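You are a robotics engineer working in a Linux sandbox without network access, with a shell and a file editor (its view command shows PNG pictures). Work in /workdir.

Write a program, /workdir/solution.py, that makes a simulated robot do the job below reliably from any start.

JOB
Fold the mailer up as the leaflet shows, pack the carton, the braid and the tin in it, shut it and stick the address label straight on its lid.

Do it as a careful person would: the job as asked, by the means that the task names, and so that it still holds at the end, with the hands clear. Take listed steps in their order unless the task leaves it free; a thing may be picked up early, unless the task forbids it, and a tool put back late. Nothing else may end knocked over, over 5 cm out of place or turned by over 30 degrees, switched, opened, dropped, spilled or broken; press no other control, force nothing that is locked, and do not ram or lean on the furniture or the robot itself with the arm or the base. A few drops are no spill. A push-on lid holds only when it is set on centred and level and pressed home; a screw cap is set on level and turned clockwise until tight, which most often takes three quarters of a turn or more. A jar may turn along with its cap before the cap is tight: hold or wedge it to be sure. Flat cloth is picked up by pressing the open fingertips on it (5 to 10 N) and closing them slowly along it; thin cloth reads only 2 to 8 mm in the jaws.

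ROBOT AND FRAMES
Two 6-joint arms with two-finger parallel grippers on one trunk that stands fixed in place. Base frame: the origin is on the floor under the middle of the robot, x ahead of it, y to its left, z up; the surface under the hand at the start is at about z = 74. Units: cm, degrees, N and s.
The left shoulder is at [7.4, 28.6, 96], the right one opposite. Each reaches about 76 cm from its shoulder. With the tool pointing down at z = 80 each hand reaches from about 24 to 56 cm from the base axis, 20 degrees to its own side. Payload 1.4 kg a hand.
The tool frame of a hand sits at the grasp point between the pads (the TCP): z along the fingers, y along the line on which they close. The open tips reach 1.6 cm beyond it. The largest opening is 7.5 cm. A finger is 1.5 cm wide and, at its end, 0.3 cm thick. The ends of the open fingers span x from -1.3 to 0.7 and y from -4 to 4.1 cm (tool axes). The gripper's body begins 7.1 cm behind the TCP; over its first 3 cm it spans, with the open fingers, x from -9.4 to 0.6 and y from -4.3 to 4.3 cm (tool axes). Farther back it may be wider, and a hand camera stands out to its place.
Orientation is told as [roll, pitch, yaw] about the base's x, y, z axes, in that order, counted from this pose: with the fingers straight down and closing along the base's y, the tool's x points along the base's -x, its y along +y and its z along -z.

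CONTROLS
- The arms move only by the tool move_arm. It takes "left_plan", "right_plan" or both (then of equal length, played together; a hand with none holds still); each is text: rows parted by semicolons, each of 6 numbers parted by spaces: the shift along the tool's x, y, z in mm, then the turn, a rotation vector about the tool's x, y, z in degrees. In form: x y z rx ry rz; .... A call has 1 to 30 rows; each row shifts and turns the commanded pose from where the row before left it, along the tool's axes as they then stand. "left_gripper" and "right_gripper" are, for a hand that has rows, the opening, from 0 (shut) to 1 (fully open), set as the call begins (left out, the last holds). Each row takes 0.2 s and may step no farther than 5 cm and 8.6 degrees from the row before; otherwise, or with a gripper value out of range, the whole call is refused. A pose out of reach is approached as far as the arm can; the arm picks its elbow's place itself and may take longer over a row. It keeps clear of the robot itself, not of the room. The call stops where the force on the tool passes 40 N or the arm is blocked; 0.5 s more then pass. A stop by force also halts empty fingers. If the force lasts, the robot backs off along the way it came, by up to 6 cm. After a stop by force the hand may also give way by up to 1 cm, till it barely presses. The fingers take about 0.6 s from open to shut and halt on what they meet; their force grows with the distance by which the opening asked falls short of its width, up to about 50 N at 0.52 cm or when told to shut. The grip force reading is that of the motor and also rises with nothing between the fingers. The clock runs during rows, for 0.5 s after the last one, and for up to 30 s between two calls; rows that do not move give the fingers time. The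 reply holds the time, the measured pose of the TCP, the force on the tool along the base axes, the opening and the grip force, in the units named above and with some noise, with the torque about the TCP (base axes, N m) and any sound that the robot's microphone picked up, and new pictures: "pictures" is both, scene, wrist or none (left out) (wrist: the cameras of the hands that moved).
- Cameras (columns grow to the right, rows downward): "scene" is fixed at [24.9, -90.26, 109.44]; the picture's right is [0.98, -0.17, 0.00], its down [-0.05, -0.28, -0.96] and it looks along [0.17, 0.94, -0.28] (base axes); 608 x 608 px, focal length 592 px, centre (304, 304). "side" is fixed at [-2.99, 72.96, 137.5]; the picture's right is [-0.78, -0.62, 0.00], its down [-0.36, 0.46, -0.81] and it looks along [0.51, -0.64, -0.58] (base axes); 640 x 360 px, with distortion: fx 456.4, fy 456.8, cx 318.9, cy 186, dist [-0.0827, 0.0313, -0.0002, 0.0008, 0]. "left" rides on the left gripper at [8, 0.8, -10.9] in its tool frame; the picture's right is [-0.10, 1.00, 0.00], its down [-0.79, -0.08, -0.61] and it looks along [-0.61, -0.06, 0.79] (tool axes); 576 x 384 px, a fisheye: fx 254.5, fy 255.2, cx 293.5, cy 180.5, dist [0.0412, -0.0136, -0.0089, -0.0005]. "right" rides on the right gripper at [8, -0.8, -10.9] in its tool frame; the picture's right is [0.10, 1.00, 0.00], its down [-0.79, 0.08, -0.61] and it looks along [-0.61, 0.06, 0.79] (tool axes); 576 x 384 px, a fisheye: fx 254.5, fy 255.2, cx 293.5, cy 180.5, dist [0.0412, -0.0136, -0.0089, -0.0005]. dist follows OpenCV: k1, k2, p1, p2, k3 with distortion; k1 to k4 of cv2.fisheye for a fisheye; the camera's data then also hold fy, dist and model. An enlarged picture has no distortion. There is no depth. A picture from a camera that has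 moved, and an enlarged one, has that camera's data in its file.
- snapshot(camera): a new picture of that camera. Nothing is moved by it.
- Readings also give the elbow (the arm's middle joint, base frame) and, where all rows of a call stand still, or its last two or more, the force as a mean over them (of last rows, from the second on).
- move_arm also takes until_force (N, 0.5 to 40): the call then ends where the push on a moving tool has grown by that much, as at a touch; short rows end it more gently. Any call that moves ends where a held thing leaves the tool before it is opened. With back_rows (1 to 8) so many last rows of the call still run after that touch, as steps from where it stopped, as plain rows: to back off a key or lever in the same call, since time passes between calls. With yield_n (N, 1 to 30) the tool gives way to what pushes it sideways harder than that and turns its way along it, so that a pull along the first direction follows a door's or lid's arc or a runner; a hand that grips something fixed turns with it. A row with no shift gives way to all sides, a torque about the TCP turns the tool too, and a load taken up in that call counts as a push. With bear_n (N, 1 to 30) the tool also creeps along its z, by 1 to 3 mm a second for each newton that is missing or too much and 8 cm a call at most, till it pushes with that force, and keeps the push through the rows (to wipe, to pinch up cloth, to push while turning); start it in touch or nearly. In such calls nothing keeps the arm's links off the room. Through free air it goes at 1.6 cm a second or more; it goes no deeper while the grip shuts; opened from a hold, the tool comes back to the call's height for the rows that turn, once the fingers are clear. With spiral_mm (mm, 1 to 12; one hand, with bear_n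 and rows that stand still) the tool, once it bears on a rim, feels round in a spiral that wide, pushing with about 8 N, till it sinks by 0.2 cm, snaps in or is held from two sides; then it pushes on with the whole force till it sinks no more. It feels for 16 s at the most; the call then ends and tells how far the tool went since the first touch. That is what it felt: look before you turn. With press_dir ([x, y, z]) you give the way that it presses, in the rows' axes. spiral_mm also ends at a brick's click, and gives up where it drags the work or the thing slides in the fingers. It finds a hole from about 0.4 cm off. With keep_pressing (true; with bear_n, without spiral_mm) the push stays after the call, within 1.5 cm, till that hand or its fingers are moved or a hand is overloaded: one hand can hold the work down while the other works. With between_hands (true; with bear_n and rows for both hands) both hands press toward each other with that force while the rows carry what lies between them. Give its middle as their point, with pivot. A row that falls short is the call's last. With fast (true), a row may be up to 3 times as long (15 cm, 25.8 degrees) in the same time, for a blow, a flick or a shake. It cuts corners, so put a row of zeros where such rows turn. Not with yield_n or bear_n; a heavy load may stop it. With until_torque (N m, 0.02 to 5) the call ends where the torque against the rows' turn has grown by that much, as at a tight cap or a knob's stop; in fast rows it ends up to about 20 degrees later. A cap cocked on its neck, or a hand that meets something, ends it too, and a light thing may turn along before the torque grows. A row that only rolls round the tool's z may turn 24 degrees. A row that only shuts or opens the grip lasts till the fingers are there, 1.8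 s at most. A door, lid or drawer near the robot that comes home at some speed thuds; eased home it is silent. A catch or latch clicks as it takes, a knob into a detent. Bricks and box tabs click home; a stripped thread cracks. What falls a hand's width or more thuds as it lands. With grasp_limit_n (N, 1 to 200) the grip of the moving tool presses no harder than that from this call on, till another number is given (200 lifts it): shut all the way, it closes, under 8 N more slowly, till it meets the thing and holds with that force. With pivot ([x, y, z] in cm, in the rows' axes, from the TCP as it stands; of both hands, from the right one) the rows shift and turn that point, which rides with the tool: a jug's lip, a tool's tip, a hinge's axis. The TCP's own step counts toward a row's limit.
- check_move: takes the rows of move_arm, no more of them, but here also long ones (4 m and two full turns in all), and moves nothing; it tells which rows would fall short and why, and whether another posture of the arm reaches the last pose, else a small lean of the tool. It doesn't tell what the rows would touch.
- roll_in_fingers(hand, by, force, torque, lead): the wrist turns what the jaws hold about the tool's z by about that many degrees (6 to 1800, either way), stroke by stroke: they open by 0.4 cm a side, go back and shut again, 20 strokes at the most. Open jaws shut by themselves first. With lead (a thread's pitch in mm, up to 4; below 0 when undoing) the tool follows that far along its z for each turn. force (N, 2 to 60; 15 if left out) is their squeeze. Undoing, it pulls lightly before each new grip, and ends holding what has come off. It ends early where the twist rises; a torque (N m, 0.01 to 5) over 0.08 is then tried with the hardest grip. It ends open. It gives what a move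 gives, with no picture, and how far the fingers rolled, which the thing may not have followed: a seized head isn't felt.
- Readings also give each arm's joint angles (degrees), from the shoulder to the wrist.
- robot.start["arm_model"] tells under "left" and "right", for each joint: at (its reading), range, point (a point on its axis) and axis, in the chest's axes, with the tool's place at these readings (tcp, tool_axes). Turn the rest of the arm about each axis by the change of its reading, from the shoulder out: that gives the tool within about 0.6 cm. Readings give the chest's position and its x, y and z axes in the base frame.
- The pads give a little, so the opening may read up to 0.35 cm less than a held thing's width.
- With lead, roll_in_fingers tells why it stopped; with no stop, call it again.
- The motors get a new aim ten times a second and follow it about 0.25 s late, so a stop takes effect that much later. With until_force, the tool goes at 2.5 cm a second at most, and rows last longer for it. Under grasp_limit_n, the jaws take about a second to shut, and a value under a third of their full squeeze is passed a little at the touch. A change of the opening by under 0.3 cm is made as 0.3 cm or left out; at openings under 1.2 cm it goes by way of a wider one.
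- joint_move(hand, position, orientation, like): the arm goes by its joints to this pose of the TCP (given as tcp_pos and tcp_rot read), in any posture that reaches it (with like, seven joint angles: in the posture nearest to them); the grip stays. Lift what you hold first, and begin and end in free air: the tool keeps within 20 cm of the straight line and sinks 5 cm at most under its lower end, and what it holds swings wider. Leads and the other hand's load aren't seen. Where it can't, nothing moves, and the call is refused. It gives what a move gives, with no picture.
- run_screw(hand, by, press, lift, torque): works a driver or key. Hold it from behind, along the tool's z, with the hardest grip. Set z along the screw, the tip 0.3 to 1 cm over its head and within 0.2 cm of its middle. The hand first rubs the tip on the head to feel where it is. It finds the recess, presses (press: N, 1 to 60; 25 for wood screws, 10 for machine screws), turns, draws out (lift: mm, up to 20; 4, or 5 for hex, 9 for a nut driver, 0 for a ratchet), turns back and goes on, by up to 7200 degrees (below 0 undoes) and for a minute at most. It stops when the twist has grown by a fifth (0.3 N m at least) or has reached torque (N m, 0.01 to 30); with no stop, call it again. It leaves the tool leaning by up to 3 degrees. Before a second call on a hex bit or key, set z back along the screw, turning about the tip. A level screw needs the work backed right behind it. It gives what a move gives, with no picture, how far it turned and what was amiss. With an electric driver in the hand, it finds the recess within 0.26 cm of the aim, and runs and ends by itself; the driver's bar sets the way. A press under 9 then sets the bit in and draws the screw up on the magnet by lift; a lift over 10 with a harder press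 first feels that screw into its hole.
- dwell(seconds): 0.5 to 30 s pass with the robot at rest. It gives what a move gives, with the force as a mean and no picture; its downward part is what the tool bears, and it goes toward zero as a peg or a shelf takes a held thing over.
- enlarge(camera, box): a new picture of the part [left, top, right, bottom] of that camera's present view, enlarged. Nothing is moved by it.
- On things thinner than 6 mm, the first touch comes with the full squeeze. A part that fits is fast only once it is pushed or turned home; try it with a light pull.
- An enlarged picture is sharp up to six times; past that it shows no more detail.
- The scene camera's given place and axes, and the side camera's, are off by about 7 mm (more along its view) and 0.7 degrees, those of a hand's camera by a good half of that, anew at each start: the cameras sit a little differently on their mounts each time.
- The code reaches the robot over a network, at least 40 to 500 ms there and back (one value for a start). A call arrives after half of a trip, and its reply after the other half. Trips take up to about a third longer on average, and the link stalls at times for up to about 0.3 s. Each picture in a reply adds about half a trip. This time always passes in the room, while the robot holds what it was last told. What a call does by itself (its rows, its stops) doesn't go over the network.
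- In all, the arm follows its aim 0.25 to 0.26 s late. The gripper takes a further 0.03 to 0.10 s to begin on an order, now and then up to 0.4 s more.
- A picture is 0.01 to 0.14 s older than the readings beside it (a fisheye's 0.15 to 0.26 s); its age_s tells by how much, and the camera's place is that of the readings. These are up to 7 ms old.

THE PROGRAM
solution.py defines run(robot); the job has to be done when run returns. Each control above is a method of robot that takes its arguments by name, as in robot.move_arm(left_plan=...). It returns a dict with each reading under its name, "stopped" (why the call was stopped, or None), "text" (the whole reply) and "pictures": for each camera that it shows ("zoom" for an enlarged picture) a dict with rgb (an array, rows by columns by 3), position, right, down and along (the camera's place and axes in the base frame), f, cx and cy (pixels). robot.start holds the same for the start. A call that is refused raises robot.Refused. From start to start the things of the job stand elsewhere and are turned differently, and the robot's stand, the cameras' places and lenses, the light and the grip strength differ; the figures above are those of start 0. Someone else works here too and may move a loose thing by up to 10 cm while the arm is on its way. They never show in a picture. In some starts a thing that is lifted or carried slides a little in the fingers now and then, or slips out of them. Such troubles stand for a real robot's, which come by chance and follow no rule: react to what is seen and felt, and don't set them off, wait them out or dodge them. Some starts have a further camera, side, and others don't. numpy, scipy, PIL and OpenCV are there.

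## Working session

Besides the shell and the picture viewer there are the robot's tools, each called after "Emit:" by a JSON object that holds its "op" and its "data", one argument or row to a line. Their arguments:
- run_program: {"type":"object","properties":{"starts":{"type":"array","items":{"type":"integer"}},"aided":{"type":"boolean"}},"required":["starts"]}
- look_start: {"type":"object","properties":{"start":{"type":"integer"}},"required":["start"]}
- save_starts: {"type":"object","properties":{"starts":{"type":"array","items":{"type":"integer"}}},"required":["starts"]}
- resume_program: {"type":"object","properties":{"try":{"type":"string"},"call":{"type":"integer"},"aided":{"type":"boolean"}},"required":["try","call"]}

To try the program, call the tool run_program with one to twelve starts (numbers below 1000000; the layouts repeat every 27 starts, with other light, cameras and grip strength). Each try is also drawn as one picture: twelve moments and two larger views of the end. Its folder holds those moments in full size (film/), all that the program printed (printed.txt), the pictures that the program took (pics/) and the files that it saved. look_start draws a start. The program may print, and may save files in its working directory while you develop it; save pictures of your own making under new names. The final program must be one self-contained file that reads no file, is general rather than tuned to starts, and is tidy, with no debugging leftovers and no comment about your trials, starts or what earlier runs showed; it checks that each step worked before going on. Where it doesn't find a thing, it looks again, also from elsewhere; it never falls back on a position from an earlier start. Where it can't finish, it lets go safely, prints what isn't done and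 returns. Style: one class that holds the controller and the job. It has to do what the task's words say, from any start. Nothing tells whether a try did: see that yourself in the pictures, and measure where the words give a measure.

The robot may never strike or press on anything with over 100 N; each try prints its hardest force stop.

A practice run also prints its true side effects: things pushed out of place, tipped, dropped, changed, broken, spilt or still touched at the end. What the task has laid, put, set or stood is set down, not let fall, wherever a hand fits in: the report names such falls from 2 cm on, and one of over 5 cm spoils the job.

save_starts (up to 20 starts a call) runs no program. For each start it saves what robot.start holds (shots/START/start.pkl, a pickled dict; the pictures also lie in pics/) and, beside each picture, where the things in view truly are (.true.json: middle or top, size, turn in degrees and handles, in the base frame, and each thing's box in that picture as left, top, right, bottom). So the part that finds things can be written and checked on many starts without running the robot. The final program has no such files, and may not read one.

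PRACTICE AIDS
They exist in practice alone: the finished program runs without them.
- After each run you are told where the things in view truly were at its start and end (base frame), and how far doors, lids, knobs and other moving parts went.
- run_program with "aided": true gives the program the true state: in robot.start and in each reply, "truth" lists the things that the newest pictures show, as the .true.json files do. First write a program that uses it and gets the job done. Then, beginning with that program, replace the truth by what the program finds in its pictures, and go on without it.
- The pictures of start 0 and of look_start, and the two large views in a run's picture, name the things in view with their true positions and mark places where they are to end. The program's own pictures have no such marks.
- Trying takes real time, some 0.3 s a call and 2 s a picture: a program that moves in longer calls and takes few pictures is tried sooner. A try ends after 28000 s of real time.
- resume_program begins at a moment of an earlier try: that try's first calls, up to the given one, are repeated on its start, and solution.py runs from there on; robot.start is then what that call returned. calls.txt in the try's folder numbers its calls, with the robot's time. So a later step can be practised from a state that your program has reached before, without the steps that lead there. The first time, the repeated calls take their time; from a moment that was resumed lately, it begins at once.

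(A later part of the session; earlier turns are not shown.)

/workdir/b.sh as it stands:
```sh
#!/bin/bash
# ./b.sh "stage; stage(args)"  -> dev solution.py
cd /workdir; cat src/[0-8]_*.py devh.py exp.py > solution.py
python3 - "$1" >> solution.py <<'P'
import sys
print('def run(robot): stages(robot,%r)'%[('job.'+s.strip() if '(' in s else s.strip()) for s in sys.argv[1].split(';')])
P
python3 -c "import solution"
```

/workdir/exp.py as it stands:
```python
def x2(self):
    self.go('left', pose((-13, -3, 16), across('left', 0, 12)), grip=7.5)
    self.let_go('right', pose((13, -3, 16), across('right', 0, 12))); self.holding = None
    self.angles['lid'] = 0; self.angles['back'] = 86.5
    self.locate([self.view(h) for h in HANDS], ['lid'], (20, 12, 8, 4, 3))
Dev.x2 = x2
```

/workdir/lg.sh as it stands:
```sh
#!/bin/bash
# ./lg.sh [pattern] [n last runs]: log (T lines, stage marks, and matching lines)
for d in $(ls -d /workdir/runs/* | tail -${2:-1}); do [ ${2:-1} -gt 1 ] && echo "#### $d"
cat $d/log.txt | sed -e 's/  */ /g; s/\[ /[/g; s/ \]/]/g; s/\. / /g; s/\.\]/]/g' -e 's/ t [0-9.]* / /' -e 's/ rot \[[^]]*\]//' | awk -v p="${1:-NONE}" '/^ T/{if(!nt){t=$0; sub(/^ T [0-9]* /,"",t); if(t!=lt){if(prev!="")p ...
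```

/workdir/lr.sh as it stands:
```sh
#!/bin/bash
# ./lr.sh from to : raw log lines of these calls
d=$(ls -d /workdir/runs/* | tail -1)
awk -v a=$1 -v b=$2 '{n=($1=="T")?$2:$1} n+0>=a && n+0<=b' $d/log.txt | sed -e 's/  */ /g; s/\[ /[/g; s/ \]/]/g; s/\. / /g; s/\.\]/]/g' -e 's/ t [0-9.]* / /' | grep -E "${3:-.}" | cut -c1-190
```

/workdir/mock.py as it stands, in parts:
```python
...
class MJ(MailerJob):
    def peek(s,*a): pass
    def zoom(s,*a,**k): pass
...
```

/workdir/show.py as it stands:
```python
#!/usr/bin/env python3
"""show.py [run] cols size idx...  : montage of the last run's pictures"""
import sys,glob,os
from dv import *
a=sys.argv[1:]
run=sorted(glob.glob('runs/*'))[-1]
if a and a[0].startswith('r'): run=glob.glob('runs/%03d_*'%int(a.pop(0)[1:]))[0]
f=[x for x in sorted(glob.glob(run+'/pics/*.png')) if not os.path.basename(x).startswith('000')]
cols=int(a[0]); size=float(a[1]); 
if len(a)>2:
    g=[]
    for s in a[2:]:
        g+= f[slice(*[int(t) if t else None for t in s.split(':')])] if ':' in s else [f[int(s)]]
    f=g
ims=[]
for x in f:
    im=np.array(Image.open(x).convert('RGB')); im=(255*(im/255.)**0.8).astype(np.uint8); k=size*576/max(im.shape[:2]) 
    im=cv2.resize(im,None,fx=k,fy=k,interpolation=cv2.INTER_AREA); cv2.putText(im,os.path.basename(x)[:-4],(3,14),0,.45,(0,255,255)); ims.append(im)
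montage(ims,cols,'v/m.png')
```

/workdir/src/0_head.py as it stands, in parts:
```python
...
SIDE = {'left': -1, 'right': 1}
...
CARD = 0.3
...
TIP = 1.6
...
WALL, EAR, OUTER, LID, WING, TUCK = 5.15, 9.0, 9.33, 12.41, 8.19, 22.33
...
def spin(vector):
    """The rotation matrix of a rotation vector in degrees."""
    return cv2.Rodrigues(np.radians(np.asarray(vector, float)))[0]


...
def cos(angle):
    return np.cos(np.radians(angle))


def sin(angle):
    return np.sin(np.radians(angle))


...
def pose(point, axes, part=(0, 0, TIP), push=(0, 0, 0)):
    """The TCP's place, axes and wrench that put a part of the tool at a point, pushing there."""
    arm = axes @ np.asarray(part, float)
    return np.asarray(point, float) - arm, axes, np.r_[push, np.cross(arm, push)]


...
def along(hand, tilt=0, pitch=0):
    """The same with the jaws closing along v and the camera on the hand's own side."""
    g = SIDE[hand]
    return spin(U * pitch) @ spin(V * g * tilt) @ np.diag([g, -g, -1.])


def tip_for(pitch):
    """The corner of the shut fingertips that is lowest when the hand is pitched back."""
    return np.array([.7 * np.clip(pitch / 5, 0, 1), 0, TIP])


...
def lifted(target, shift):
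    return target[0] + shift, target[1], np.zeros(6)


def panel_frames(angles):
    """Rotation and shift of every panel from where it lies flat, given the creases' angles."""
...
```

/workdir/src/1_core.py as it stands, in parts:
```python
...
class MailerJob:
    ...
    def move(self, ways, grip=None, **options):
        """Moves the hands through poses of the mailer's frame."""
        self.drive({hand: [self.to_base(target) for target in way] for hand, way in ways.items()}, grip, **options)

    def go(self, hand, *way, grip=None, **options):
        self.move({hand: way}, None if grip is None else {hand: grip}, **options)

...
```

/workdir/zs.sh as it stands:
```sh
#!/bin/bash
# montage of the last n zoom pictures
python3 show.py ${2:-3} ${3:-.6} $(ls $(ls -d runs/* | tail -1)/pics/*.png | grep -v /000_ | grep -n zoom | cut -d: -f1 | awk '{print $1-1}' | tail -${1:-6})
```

```bash
cd /workdir && ./lg.sh | sed -E 's/ [lr](be|fe|iw|ow|wt)=[0-9.]+//g'; ./zs.sh 8 4 .5
```

```text
== x2 from call 203 real 0
206 r aim [13 -3 16] err [-0.17 0.1 -0.04] F [3 -4 -1] g 2.96 0.1 
 T 207 [[39.6, -2.0, 74.1], -90.0, 0]
== loc 0.77 [40.31 -1.4 -88.99] {'lid': 5}
== crease_flaps from call 209 real 13
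213 r aim [1.01 6.91 22.1] err [0.02 -0.08 0] F [0 0 2] g 0.0 44.8 
 T 214 bw=89.5 fw=89.3 l=0.6 [[39.6, -1.9, 74.2], -90.0, 0]
215 l aim [-6.1 5.46 13.6] err [0.12 -0.41 -0.55] F [-2 -4 6] g 0.2 58.6 
 T 216 bw=91.1 l=1.3 tf=46.2 [[39.8, -1.9, 74.1], -91.0, 0]
 T 217 bw=91.1 l=1.3 tf=46.2 [[39.7, -1.9, 74.1], -91.0, 0]
220 r aim [5.5 5.54 13.2] err [0.29 -0.29 -0.08] F [2 -5 1] g 5.54 0.9 
 T 221 rlW=143.4 tf=22.6 [[39.2, -2.1, 74.2], -91.0, 0]
222 r aim [5.5 5.46 13.6] err [0.13 -0.46 -0.28] F [0 -2 1] g 0.58 58.0 
 T 223 rlW=172.0 tf=18.3 [[39.5, -2.1, 74.2], -91.0, 0]
227 l aim [-5.5 5.54 13.2] err [-0.26 -0.55 -0.62] F [-3 -6 2] g 5.51 0.9 
 T 228 llW=121.9 rlW=172.0 tf=18.2 [[40.2, -2.3, 74.2], -92.0, 1]
229 l aim [-5.5 5.46 13.6] err [-0.26 -0.17 -0.82] F [-2 -0 -1] g 0.46 58.7 
 T 230 llW=172.0 rlW=172.0 tf=18.2 [[40.0, -2.3, 74.3], -91.0, 1]
232 r aim [15.17 4.55 13.18] err [0.1 0.05 0.09] F [-3 -5 0] g 5.54 0.0 
 T 233 llW=96.5 rlW=103.4 [[41.2, -1.8, 74.1], -91.0, 0]
== shut_lid from call 235 real 124
237 l aim [-9.19 2.68 7.77] err [-0.85 -0.87 -1.49] F [0 1 6] g 0.0 44.1 
 T 238 bw=90.2 fw=89.5 llW=96.4 l=-1.0 rlW=103.3 tf=26.7 [[42.1, 0.8, 74.1], -95.0, 0]
239 r aim [1.37 0.38 13.78] err [-0.27 0.51 0.29] F [-2 6 2] g 0.0 44.8 
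 T 240 bw=91.0 fw=89.5 llW=104.1 l=13.0 rlW=103.1 tf=20.8 [[38.3, 2.1, 74.1], -111.0, 0]
241 r aim [1.37 -1.97 10.37] err [-0.16 0.08 0.19] F [-1 3 2] g 0.0 44.0 
 T 242 bw=91.0 fw=89.5 llW=116.3 l=9.1 rlW=103.1 [[35.6, 4.3, 74.1], -133.0, 0]
 T 243 bw=91.0 llW=116.3 l=9.1 rlW=103.1 [[35.6, 4.3, 74.1], -133.0, 0]
244 r aim [1.37 2.13 19.92] err [0.05 0.07 -0.35] F [-0 -2 -2] g 0.0 44.5 
 T 245 bw=91.0 fw=89.5 llW=114.4 l=5.1 tf=22.7 [[35.6, 4.4, 74.1], -133.0, 0]
247 r aim [1.37 -2.15 12.21] err [0.22 0.04 -0.13] F [-1 5 1] g 7.48 0.0 
 T 248 bw=91.0 fw=89.5 llW=117.0 l=8.2 rlW=103.1 [[35.3, 4.6, 74.1], -136.0, 0]
250 r aim [1.37 -1.8 11.61] err [-0.03 -0.06 0.01] F [-4 6 1] g 6.58 0.0 
 T 251 bw=91.0 fw=89.5 llW=118.5 l=9.5 rlW=103.1 [[35.2, 4.8, 74.1], -137.0, 0]
252 r aim [1.37 -1.35 11.16] err [-0.1 0.1 0.26] F [-1 6 2] g 5.68 0.0 
 T 253 bw=91.0 fw=89.5 llW=119.6 l=11.7 rlW=103.1 [[35.2, 4.8, 74.1], -137.0, 0]
254 r aim [1.37 -0.79 10.87] err [-0.37 0.14 0.38] F [0 4 4] g 4.55 0.0 
 T 255 bw=91.0 fw=89.5 llW=123.2 l=15.1 rlW=103.1 [[35.2, 4.8, 74.1], -138.0, 0]
257 r aim [1.37 -1.25 9.83] err [-1.02 1 1.35] F [3 3 12] g 4.52 0.0 
 T 258 bw=91.0 fw=89.5 llW=144.1 l=22.9 rlW=103.0 [[35.2, 4.9, 74.1], -138.0, 0]
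259 r aim [1.37 -2.18 10.15] err [0.18 0.14 0.16] F [2 -3 -0] g 6.0 0.0 
 T 260 bw=91.0 fw=89.5 llW=129.8 l=17.9 rlW=103.0 [[35.0, 5.1, 74.1], -140.0, 0]
261 r aim [1.37 -3.69 8.67] err [0.1 0.1 0.28] F [2 -4 2] g 7.48 0.0 
 T 262 bw=91.0 fw=89.5 llW=126.1 l=18.2 rlW=103.0 [[34.9, 5.3, 74.1], -144.0, 0]
264 r aim [1.37 -6.65 8.06] err [0.96 -1.79 -1.15] F [1 -0 4] g 7.51 0.0 
 T 265 llW=126.2 rlW=103.0 [[34.4, 5.8, 74.1], -150.0, 0]
266 r aim [1.37 -5.16 12.51] err [0.01 -0.03 -0.04] F [1 -1 -1] g 7.51 0.2 
 T 267 fw=89.5 llW=112.7 l=7.9 rlW=102.9 [[35.9, 4.7, 74.1], -144.0, 0]
 T 268 fw=89.5 llW=112.4 l=7.9 rlW=102.9 [[35.9, 4.7, 74.1], -144.0, 0]
== end at call 269 real 211
```

View /workdir/v/m.png

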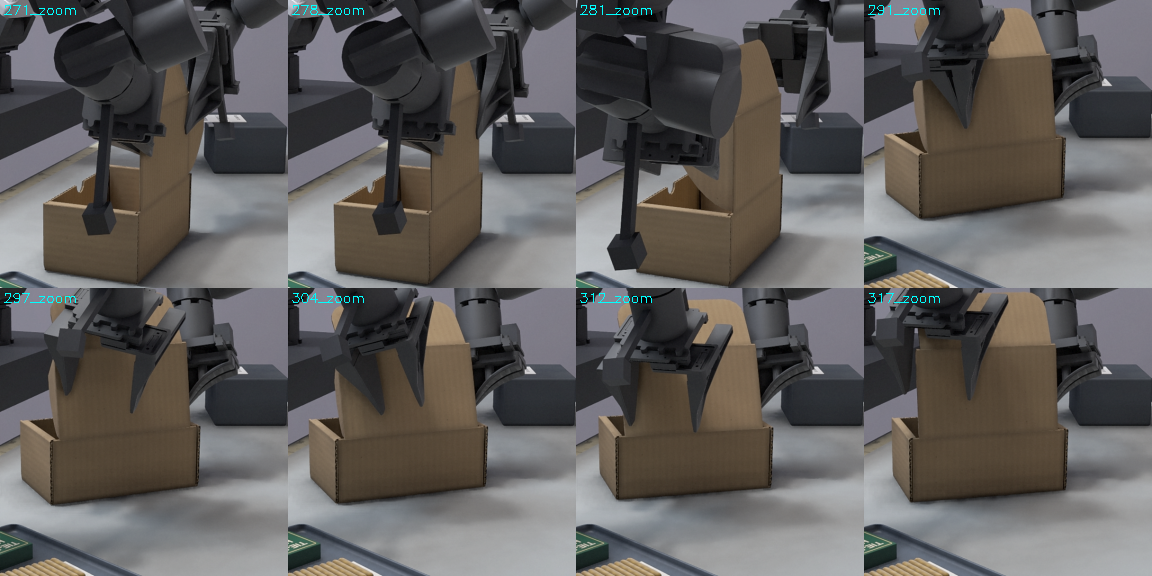

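```bash
cd /workdir; ./lr.sh 209 219; ls runs/062_start2/pics | grep png | head -12 | tr '\n' ' '; python3 show.py 3 .7 2 3 4
```

```text
210 l aim [-17.1 5.46 16.6] err [0.02 0.1 -0.59] rot [-1.4 0.5 -0.1] F [1 -0 1] g 4.99 0.1 
211 l aim [-6.1 5.46 13.6] err [-0.05 -0.29 -0.33] rot [-1.3 -0.2 -0.6] F [-2 -6 1] g 4.99 0.1 
212 l aim [-6.1 5.46 13.6] err [0.06 -0.19 -0.33] rot [-1.4 -0.3 -0.4] F [-1 -3 -0] g 0.2 58.5 
213 r aim [1.01 6.91 22.1] err [0.02 -0.08 0] rot [-0.1 -0 0.4] F [0 0 2] g 0.0 44.8 
 T 214 bw=89.5 fw=89.3 lfe=89.5 liw=94.4 low=89.6 lwt=85.0 l=0.6 [[39.6, -1.9, 74.2], -90.0, 0]
215 r aim [1.01 1.34 15.41] err [-1 2.6 2.37] rot [8.2 2.8 0.3] F [0 3 10] g 0.0 44.3 
215 l aim [-6.1 5.46 13.6] err [0.12 -0.41 -0.55] rot [-0 -0.4 -1.4] F [-2 -4 6] g 0.2 58.6 
 T 216 bw=91.1 lbe=89.5 lfe=89.5 liw=94.4 low=89.6 lwt=85.0 l=1.3 tf=46.2 [[39.8, -1.9, 74.1], -91.0, 0]
 T 217 bw=91.1 lbe=89.5 lfe=89.5 liw=94.4 low=89.6 lwt=85.0 l=1.3 tf=46.2 [[39.7, -1.9, 74.1], -91.0, 0]
218 r aim [14.01 1.95 22.98] err [0.07 -0.1 -0.21] rot [-0.1 -0.9 -0.5] F [-1 0 -1] g 0.0 44.7 
218 l aim [-6.1 5.46 13.6] err [0.18 -0.55 -0.54] rot [-0.8 -0.6 -1.1] F [0 -3 5] g 0.2 58.3 
219 r aim [17.3 10.4 13.3] err [0.11 -0.1 -0.13] rot [-0.4 -0.9 0.1] F [-3 -6 1] g 5.54 0.0 
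252_left.png 253_right.png 260_right.png 262_right.png 263_zoom.png 268_right.png 270_right.png 271_zoom.png 275_left.png 277_left.png 278_zoom.png 280_left.png 
```

View /workdir/v/m.png

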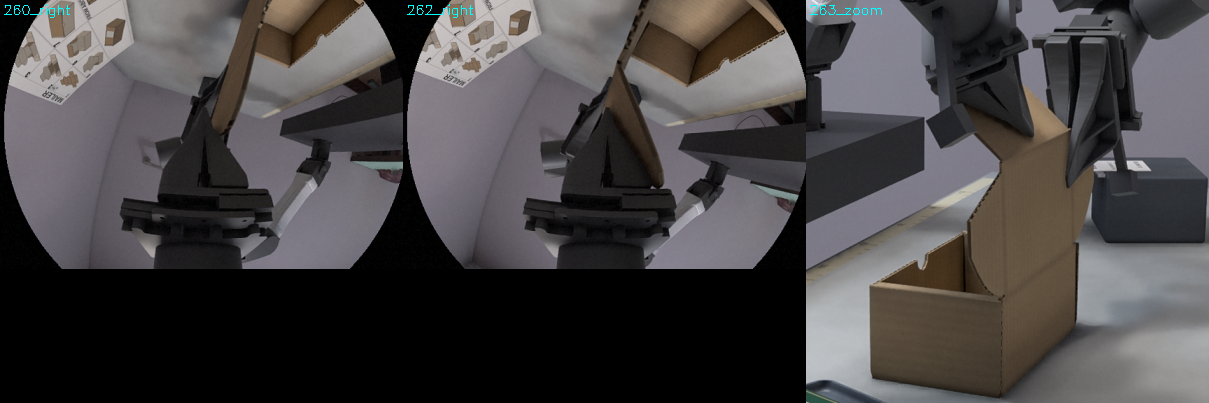

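```bash
cd /workdir
cat > src/5_lid.py <<'E'

    # ------------------------------------------------------------ shutting the lid

    def lid_frame(self, name, **angles):
        return panel_frames({**self.angles, **angles})[name]

    def on_lid(self, point, axes, part=(0, 0, TIP), push=(0, 0, 0), **angles):
        """A pose that rides on the lid: the point as on the flat blank, the axes as for the upright lid."""
        turn, shift = self.lid_frame('lid', **angles)
        return pose(shift + turn @ point, turn @ spin(-90 * U) @ axes, part, push)

    def pinch_lid(self, hand, out=0, push=(0, 0, 0), **angles):
        """The pose in which the jaws straddle the lid's side, over its wing."""
        return self.on_lid((SIDE[hand] * (5.5 + out), LID + 6.2, 0), along(hand, 68), push=push, **angles)

    def take_by_lid(self, hand):
        self.go(hand, pose((SIDE[hand] * 16, -3, 18), along(hand, 30)), lifted(self.pinch_lid(hand, 11), 3 * Z), grip=5)
        self.go(hand, self.pinch_lid(hand, .6), step=2)
        self.go(hand, self.pinch_lid(hand, .6), grip=0, hold=4, grasp_limit_n=200)
        self.go(hand, self.pinch_lid(hand, .6, -4 * Z))

    def by_wing(self, hand, angle, out=0, gap=5.5):
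        """The pose with the front fingertip on a wing that stands at this angle."""
        g = SIDE[hand]
        return self.on_lid((g * (WING + 3.8 * cos(angle) + out), LID + 5.8, 3.8 * sin(angle)), along(hand, 68), (0, g * gap / 2, TIP))

    def crease_wing(self, hand):
        """Sweeps a wing inward and pinches it flat on the lid."""
        self.go(hand, self.by_wing(hand, -25, 4), grip=5.5)
        self.go(hand, *[self.by_wing(hand, a) for a in range(-25, 136, 16)], step=1)
        self.peek(hand)
        self.go(hand, self.pinch_lid(hand), grip=0, hold=4, step=.5, grasp_limit_n=200)
        self.peek(hand)

    def crease_wings(self):
        """Creases both wings so that they spring back about square to the lid; the left hand keeps hold of it."""
        self.take_by_lid('left')
        self.go('right', pose((17, -3, 17), along('right', 30)), self.by_wing('right', 20, 5), grip=5.5)
        self.crease_wing('right')
        self.go('left', self.pinch_lid('left', .6))
        self.go('left', *[self.pinch_lid('left', .6)] * 3, self.pinch_lid('left', 10.5), grip=4)
        self.crease_wing('left')
        self.go('right', self.pinch_lid('right'), *[self.by_wing('right', a) for a in range(135, 74, -15)],
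                self.by_wing('right', 75, 5), grip=5.5, step=1.5)
        self.angles.update({'left wing': 172, 'right wing': 102})
        self.peek('right')

    def shut_lid(self):
        """Brings the lid down, folds the tuck in behind the front wall and presses the lid home."""
        axes = along('right', 35, 15)

        def poke(name, v, force=0, off=0, **angles):
            turn, shift = self.lid_frame(name, **angles)
            return pose(shift + turn @ (1, v, -CARD / 2 - off), axes, tip_for(35), force * turn[:, 2])

        def tuck(angle, lid=48, force=6, off=0):
            return poke('tuck', TUCK + 4.8, force, off, lid=lid, tuck=angle)

        def top(lid, force=0, off=0):
            return poke('lid', TUCK - 1.5, force, off, lid=lid)

        def holder(lid, *push):
            return self.pinch_lid('left', 0, push, lid=lid)

        self.move({'left': [holder(a, 0, 0, -4) for a in range(0, 49, 8)],
                   'right': [lifted(tuck(0, force=0), (15, 0, 3))]}, {'right': 0}, step=1.5)
        self.peek('right')
        self.zoom((0, 0, 8))
        self.go('right', tuck(0, force=0, off=3), tuck(0, force=0, off=.5), step=2)
        for angles in (range(10, 61, 10), range(70, 116, 9)):
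            way = [tuck(a) for a in angles]
            self.move({'right': way, 'left': [holder(48, 0, -.7 * target[2][1], -4) for target in way]}, step=1, hold=1)
            self.peek('right')
        self.zoom((0, 0, 8))
        self.move({'right': [tuck(115, a) for a in (54, 60)], 'left': [holder(a, 0, -4, -4) for a in (54, 60)]}, step=.7, hold=1)
        self.peek('right')
        self.zoom((0, 0, 8))
        self.move({'right': [tuck(110, 60, 0, 1), lifted(tuck(100, 60, 0, 1), 6 * Z), top(60, 0, 2)], 'left': [holder(60, 0, 0, -4)]})
        self.go('right', top(60), top(62, 3), step=.7)
        self.peek('right')
        self.go('left', holder(60, 0, 0, 0), holder(60, 0, 0, 0), self.pinch_lid('left', 9, lid=60), grip=2.2, step=1)
        self.peek('left')
        self.zoom((0, 0, 8))
        self.go('right', *[top(a, 3) for a in range(66, 91, 6)], step=.5)
        self.peek('right')
        self.go('right', top(91, 12), hold=3)
        self.peek('right')
        self.go('right', top(90), top(80), top(70), top(60), step=1, hold=3)
        self.peek('right')
        self.zoom((0, 0, 8))
E
sed -i "s/self.angles\['back'\] = 86.5/self.angles['back'] = 89.5; self.angles['front'] = 89/" exp.py
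echo "$(cat stages0.txt); x2; crease_wings; shut_lid" > stages.txt; ./b.sh "$(cat stages.txt)"
export OMP_NUM_THREADS=1 OPENBLAS_NUM_THREADS=1; python3 mock.py "-square_up; -raise_back_wall; -change_hands; x2; crease_wings; shut_lid" "[0,2,4,7,21,22]"
```

```text
0 [ 37.   3. -90.] [shut_lid] a pose is out of the left hand's reach shut_lid:1106 move:546 drive:513 plan:532 command_for:487 t=113
2 [ 37.  10. -90.] [shut_lid] a pose is out of the left hand's reach shut_lid:1106 move:546 drive:513 plan:532 command_for:487 t=114
4 [ 37.    0.  -92.5] [shut_lid] a pose is out of the left hand's reach shut_lid:1106 move:546 drive:513 plan:532 command_for:487 t=112
7 [ 37.    1.5 -90. ] [crease_wings] a pose is out of the right hand's reach crease_wings:1069 go:549 move:546 drive:513 plan:532 command_for:487 t=74
21 [ 36.2   7.5 -90. ] [crease_wings] joint:0.3(r5@4) [shut_lid] a pose is out of the left hand's reach shut_lid:1112 go:549 move:546 drive:513 plan:532 command_for:487 t=117
22 [ 37.   -6.5 -90. ] [crease_wings] feeder:1.3(lcam@3) joint:0.6(r5@4) [shut_lid] a pose is out of the left hand's reach shut_lid:1106 move:546 drive:513 plan:532 command_for:487 t=113
```

Emit:
{"op": "resume_program", "data": {
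  "try": "061_start2",
  "call": 203,
  "aided": true
}}

```text
start 2: the program ran to its end; ended at 523 s after 52 calls; force stops 0; side effects: none; picture: runs/063_start2/film.png
truly, at the start (base frame, cm): mailer middle [39.3, 2.9, 74.1], turned -25.0 degrees; carton middle [33.9, -24.0, 75.2], turned -113.0 degrees; mailer inside top [39.5, 3.2, 74.3], turned -25.0 degrees; braid middle [41.3, -27.5, 75.2], turned -120.0 degrees; tin middle [48.8, -31.1, 75.2], turned -108.0 degrees; address label middle [38.7, 43.0, 81.5], turned -68.0 degrees; mailer left outer wall middle [27.6, 8.4, 74.1], turned to -0.0 degrees (shut 90.0, open 0.0); mailer left wall top middle [24.0, 10.2, 74.1], turned to 0.0 degrees (shut 90.0, open 0.0); mailer left inner wall middle [20.4, 11.8, 74.1], turned to 0.0 degrees (shut 90.0, open 0.0); mailer left front ear middle [25.4, -0.1, 74.1], turned to -0.0 degrees (shut 90.0, open 0.0); mailer left back ear middle [32.8, 15.5, 74.1], turned to 0.0 degrees (shut 90.0, open 0.0); mailer front wall middle [35.5, -5.0, 74.1], turned to 0.0 degrees (shut 90.0, open 0.0); mailer back wall middle [43.1, 10.8, 74.1], turned to -0.0 degrees (shut 90.0, open 0.0); mailer left lid wing middle [36.9, 23.2, 74.1], turned to 0.0 degrees (shut 90.0, open 0.0); mailer lid middle [46.8, 18.6, 74.1], turned to -0.0 degrees (shut 90.0, open 0.0); order tray middle [41.3, -27.5, 74.6], turned -116.0 degrees
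truly, at the end (base frame, cm): mailer middle [39.0, -1.9, 74.1], turned -85.0 degrees; carton middle [33.9, -24.0, 75.2], turned -113.0 degrees; mailer inside top [39.4, -1.9, 74.3], turned -85.0 degrees; braid middle [41.3, -27.5, 75.2], turned -120.0 degrees; tin middle [48.8, -31.1, 75.2], turned -108.0 degrees; address label middle [38.7, 43.0, 81.5], turned -68.0 degrees; mailer lid middle [39.0, -1.9, 81.2], turned to 91.5 degrees (shut 90.0, open 0.0); mailer left wall top middle [38.2, 7.1, 81.5], turned to 85.0 degrees (shut 90.0, open 0.0); mailer left outer wall middle [38.2, 7.4, 77.8], turned to 89.6 degrees (shut 90.0, open 0.0); mailer left inner wall middle [38.2, 6.7, 77.9], turned to 94.4 degrees (shut 90.0, open 0.0); mailer right wall top middle [39.8, -10.9, 81.5], turned to 85.9 degrees (shut 90.0, open 0.0); mailer left lid wing middle [38.6, 5.6, 78.6], turned to 103.2 degrees (shut 90.0, open 0.0); mailer tuck flap middle [34.1, -2.4, 77.7], turned to 88.1 degrees (shut 90.0, open 0.0); mailer front wall middle [33.8, -2.4, 77.8], turned to 89.3 degrees (shut 90.0, open 0.0); mailer right lid wing middle [39.9, -9.5, 78.6], turned to 103.1 degrees (shut 90.0, open 0.0); mailer back wall middle [44.1, -1.5, 77.8], turned to 91.0 degrees (shut 90.0, open 0.0)
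truly, parts that move: mailer left outer wall turns from 90 (shut) to 0 (open) degrees: -0 at the start, -0 to 89.6 on the way, 89.6 at the end; mailer left wall top turns from 90 (shut) to 0 (open) degrees: 0 at the start, 0 to 85.1 on the way, 85 at the end; mailer left inner wall turns from 90 (shut) to 0 (open) degrees: 0 at the start, 0 to 94.4 on the way, 94.4 at the end; mailer left front ear turns from 90 (shut) to 0 (open) degrees: -0 at the start, -0 to 89.5 on the way, 89.5 at the end; mailer left back ear turns from 90 (shut) to 0 (open) degrees: 0 at the start, 0 to 0 on the way, 0 at the end; mailer front wall turns from 90 (shut) to 0 (open) degrees: 0 at the start, 0 to 89.5 on the way, 89.3 at the end; mailer back wall turns from 90 (shut) to 0 (open) degrees: -0 at the start, -0 to 91.1 on the way, 91 at the end; mailer left lid wing turns from 90 (shut) to 0 (open) degrees: 0 at the start, 0 to 172 on the way, 103.2 at the end
```

```bash
cd /workdir && ./lg.sh | sed -E 's/ [lr](be|fe|iw|ow|wt)=[0-9.]+//g'; ./zs.sh 6 3 .6
```

```text
== x2 from call 203 real 0
206 r aim [13 -3 16] err [-0.19 0.12 -0.01] F [1 -1 -1] g 2.96 0.1 
 T 207 [[39.6, -2.0, 74.1], -90.0, 0]
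== loc 0.63 [40.33 -1.42 -88.84] {'lid': 0}
== crease_wings from call 209 real 13
216 r aim [5.5 5.37 13.21] err [0.24 -0.51 -0.11] F [2 -4 1] g 5.45 0.7 
 T 217 l=-1.2 rlW=131.2 [[39.1, -1.9, 74.2], -90.0, 0]
218 r aim [5.5 5.32 13.61] err [0.2 -0.4 -0.31] F [-0 -4 0] g 0.52 58.1 
 T 219 l=-0.7 rlW=172.0 [[39.0, -1.8, 74.2], -91.0, 1]
223 l aim [-5.5 5.37 13.21] err [-0.07 -0.53 -0.6] F [-1 -5 -0] g 5.51 0.5 
 T 224 llW=128.3 rlW=172.0 [[39.7, -1.9, 74.2], -92.0, 0]
225 l aim [-5.5 5.32 13.61] err [-0.07 -0.26 -0.81] F [-2 -0 0] g 0.55 57.6 
 T 226 llW=172.0 rlW=172.0 [[39.4, -1.9, 74.3], -91.0, 0]
227 r aim [14.17 4.39 13.22] err [0.04 0.04 0.25] F [-2 -4 1] g 5.48 0.0 
 T 228 bw=89.4 llW=172.0 rlW=103.4 [[39.5, -2.1, 74.4], -88.0, 1]
== shut_lid from call 229 real 98
230 r aim [15.43 -5.64 20.85] err [-0.05 0.19 0.17] F [1 3 0] g 0.0 44.3 
 T 231 bw=91.0 fw=89.4 llW=172.0 l=45.0 rlW=103.2 [[38.9, -2.0, 74.4], -88.0, 1]
 T 232 bw=91.1 fw=89.4 llW=172.0 l=45.0 rlW=103.2 [[38.9, -2.0, 74.4], -88.0, 1]
234 l aim [-5.5 0.64 11.6] err [0 -0.51 -0.84] F [0 -1 2] g 0.52 57.8 
 T 235 bw=91.0 fw=89.4 llW=172.0 l=47.8 rlW=103.2 tf=64.6 [[38.7, -2.0, 74.1], -89.0, 0]
236 l aim [-5.5 0.64 11.6] err [-0.27 -0.3 -0.82] F [1 5 0] g 0.52 57.9 
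 T 237 fw=89.5 llW=172.0 l=47.8 rlW=103.2 tf=114.2 [[39.6, -1.7, 74.1], -84.0, 0]
 T 238 fw=89.5 llW=172.0 l=47.7 rlW=103.2 tf=114.2 [[39.6, -1.7, 74.1], -84.0, 0]
239 l aim [-5.5 -0.13 10.56] err [-0.48 -0.13 -0.67] F [-1 5 5] g 0.52 57.7 
 T 240 fw=89.5 llW=172.0 l=58.7 rlW=103.2 tf=114.2 [[39.8, -1.4, 74.2], -83.0, 1]
 T 241 fw=89.5 llW=172.0 l=58.7 rlW=103.2 tf=114.2 [[39.8, -1.4, 74.2], -83.0, 0]
243 r aim [0.43 -2.22 11.95] err [-0.04 0.04 -0.04] F [0 3 6] g 0.0 44.7 
 T 244 bw=91.0 fw=89.2 llW=172.0 l=59.2 rlW=103.2 tf=108.5 [[39.5, -1.6, 74.1], -83.0, 0]
245 l aim [-14.5 -0.13 10.56] err [0.09 -0.2 -0.51] F [2 0 -4] g 2.2 0.0 
 T 246 fw=89.1 llW=103.3 l=62.5 rlW=103.1 tf=107.6 [[39.2, -1.7, 74.2], -84.0, 1]
248 r aim [0.43 -3.31 8.02] err [0.39 -0.36 -0.18] F [-0 1 4] g 0.0 44.3 
 T 249 fw=89.3 l=89.0 rlW=103.1 tf=90.7 [[39.2, -1.7, 74.1], -84.0, 0]
250 r aim [0.43 -3.31 7.87] err [0.7 -0.7 -0.77] F [5 -5 22] g 0.0 44.8 
 T 251 fw=89.3 l=91.5 rlW=103.1 tf=88.1 [[39.0, -1.9, 74.1], -85.0, 0]
252 r aim [0.43 -2.07 12.2] err [0.11 0.08 -0.01] F [-1 -0 -2] g 0.0 44.5 
 T 253 bw=91.0 fw=89.3 llW=103.2 l=91.5 rlW=103.1 tf=88.1 [[39.0, -1.9, 74.1], -85.0, 0]
== end at call 255 real 172
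```

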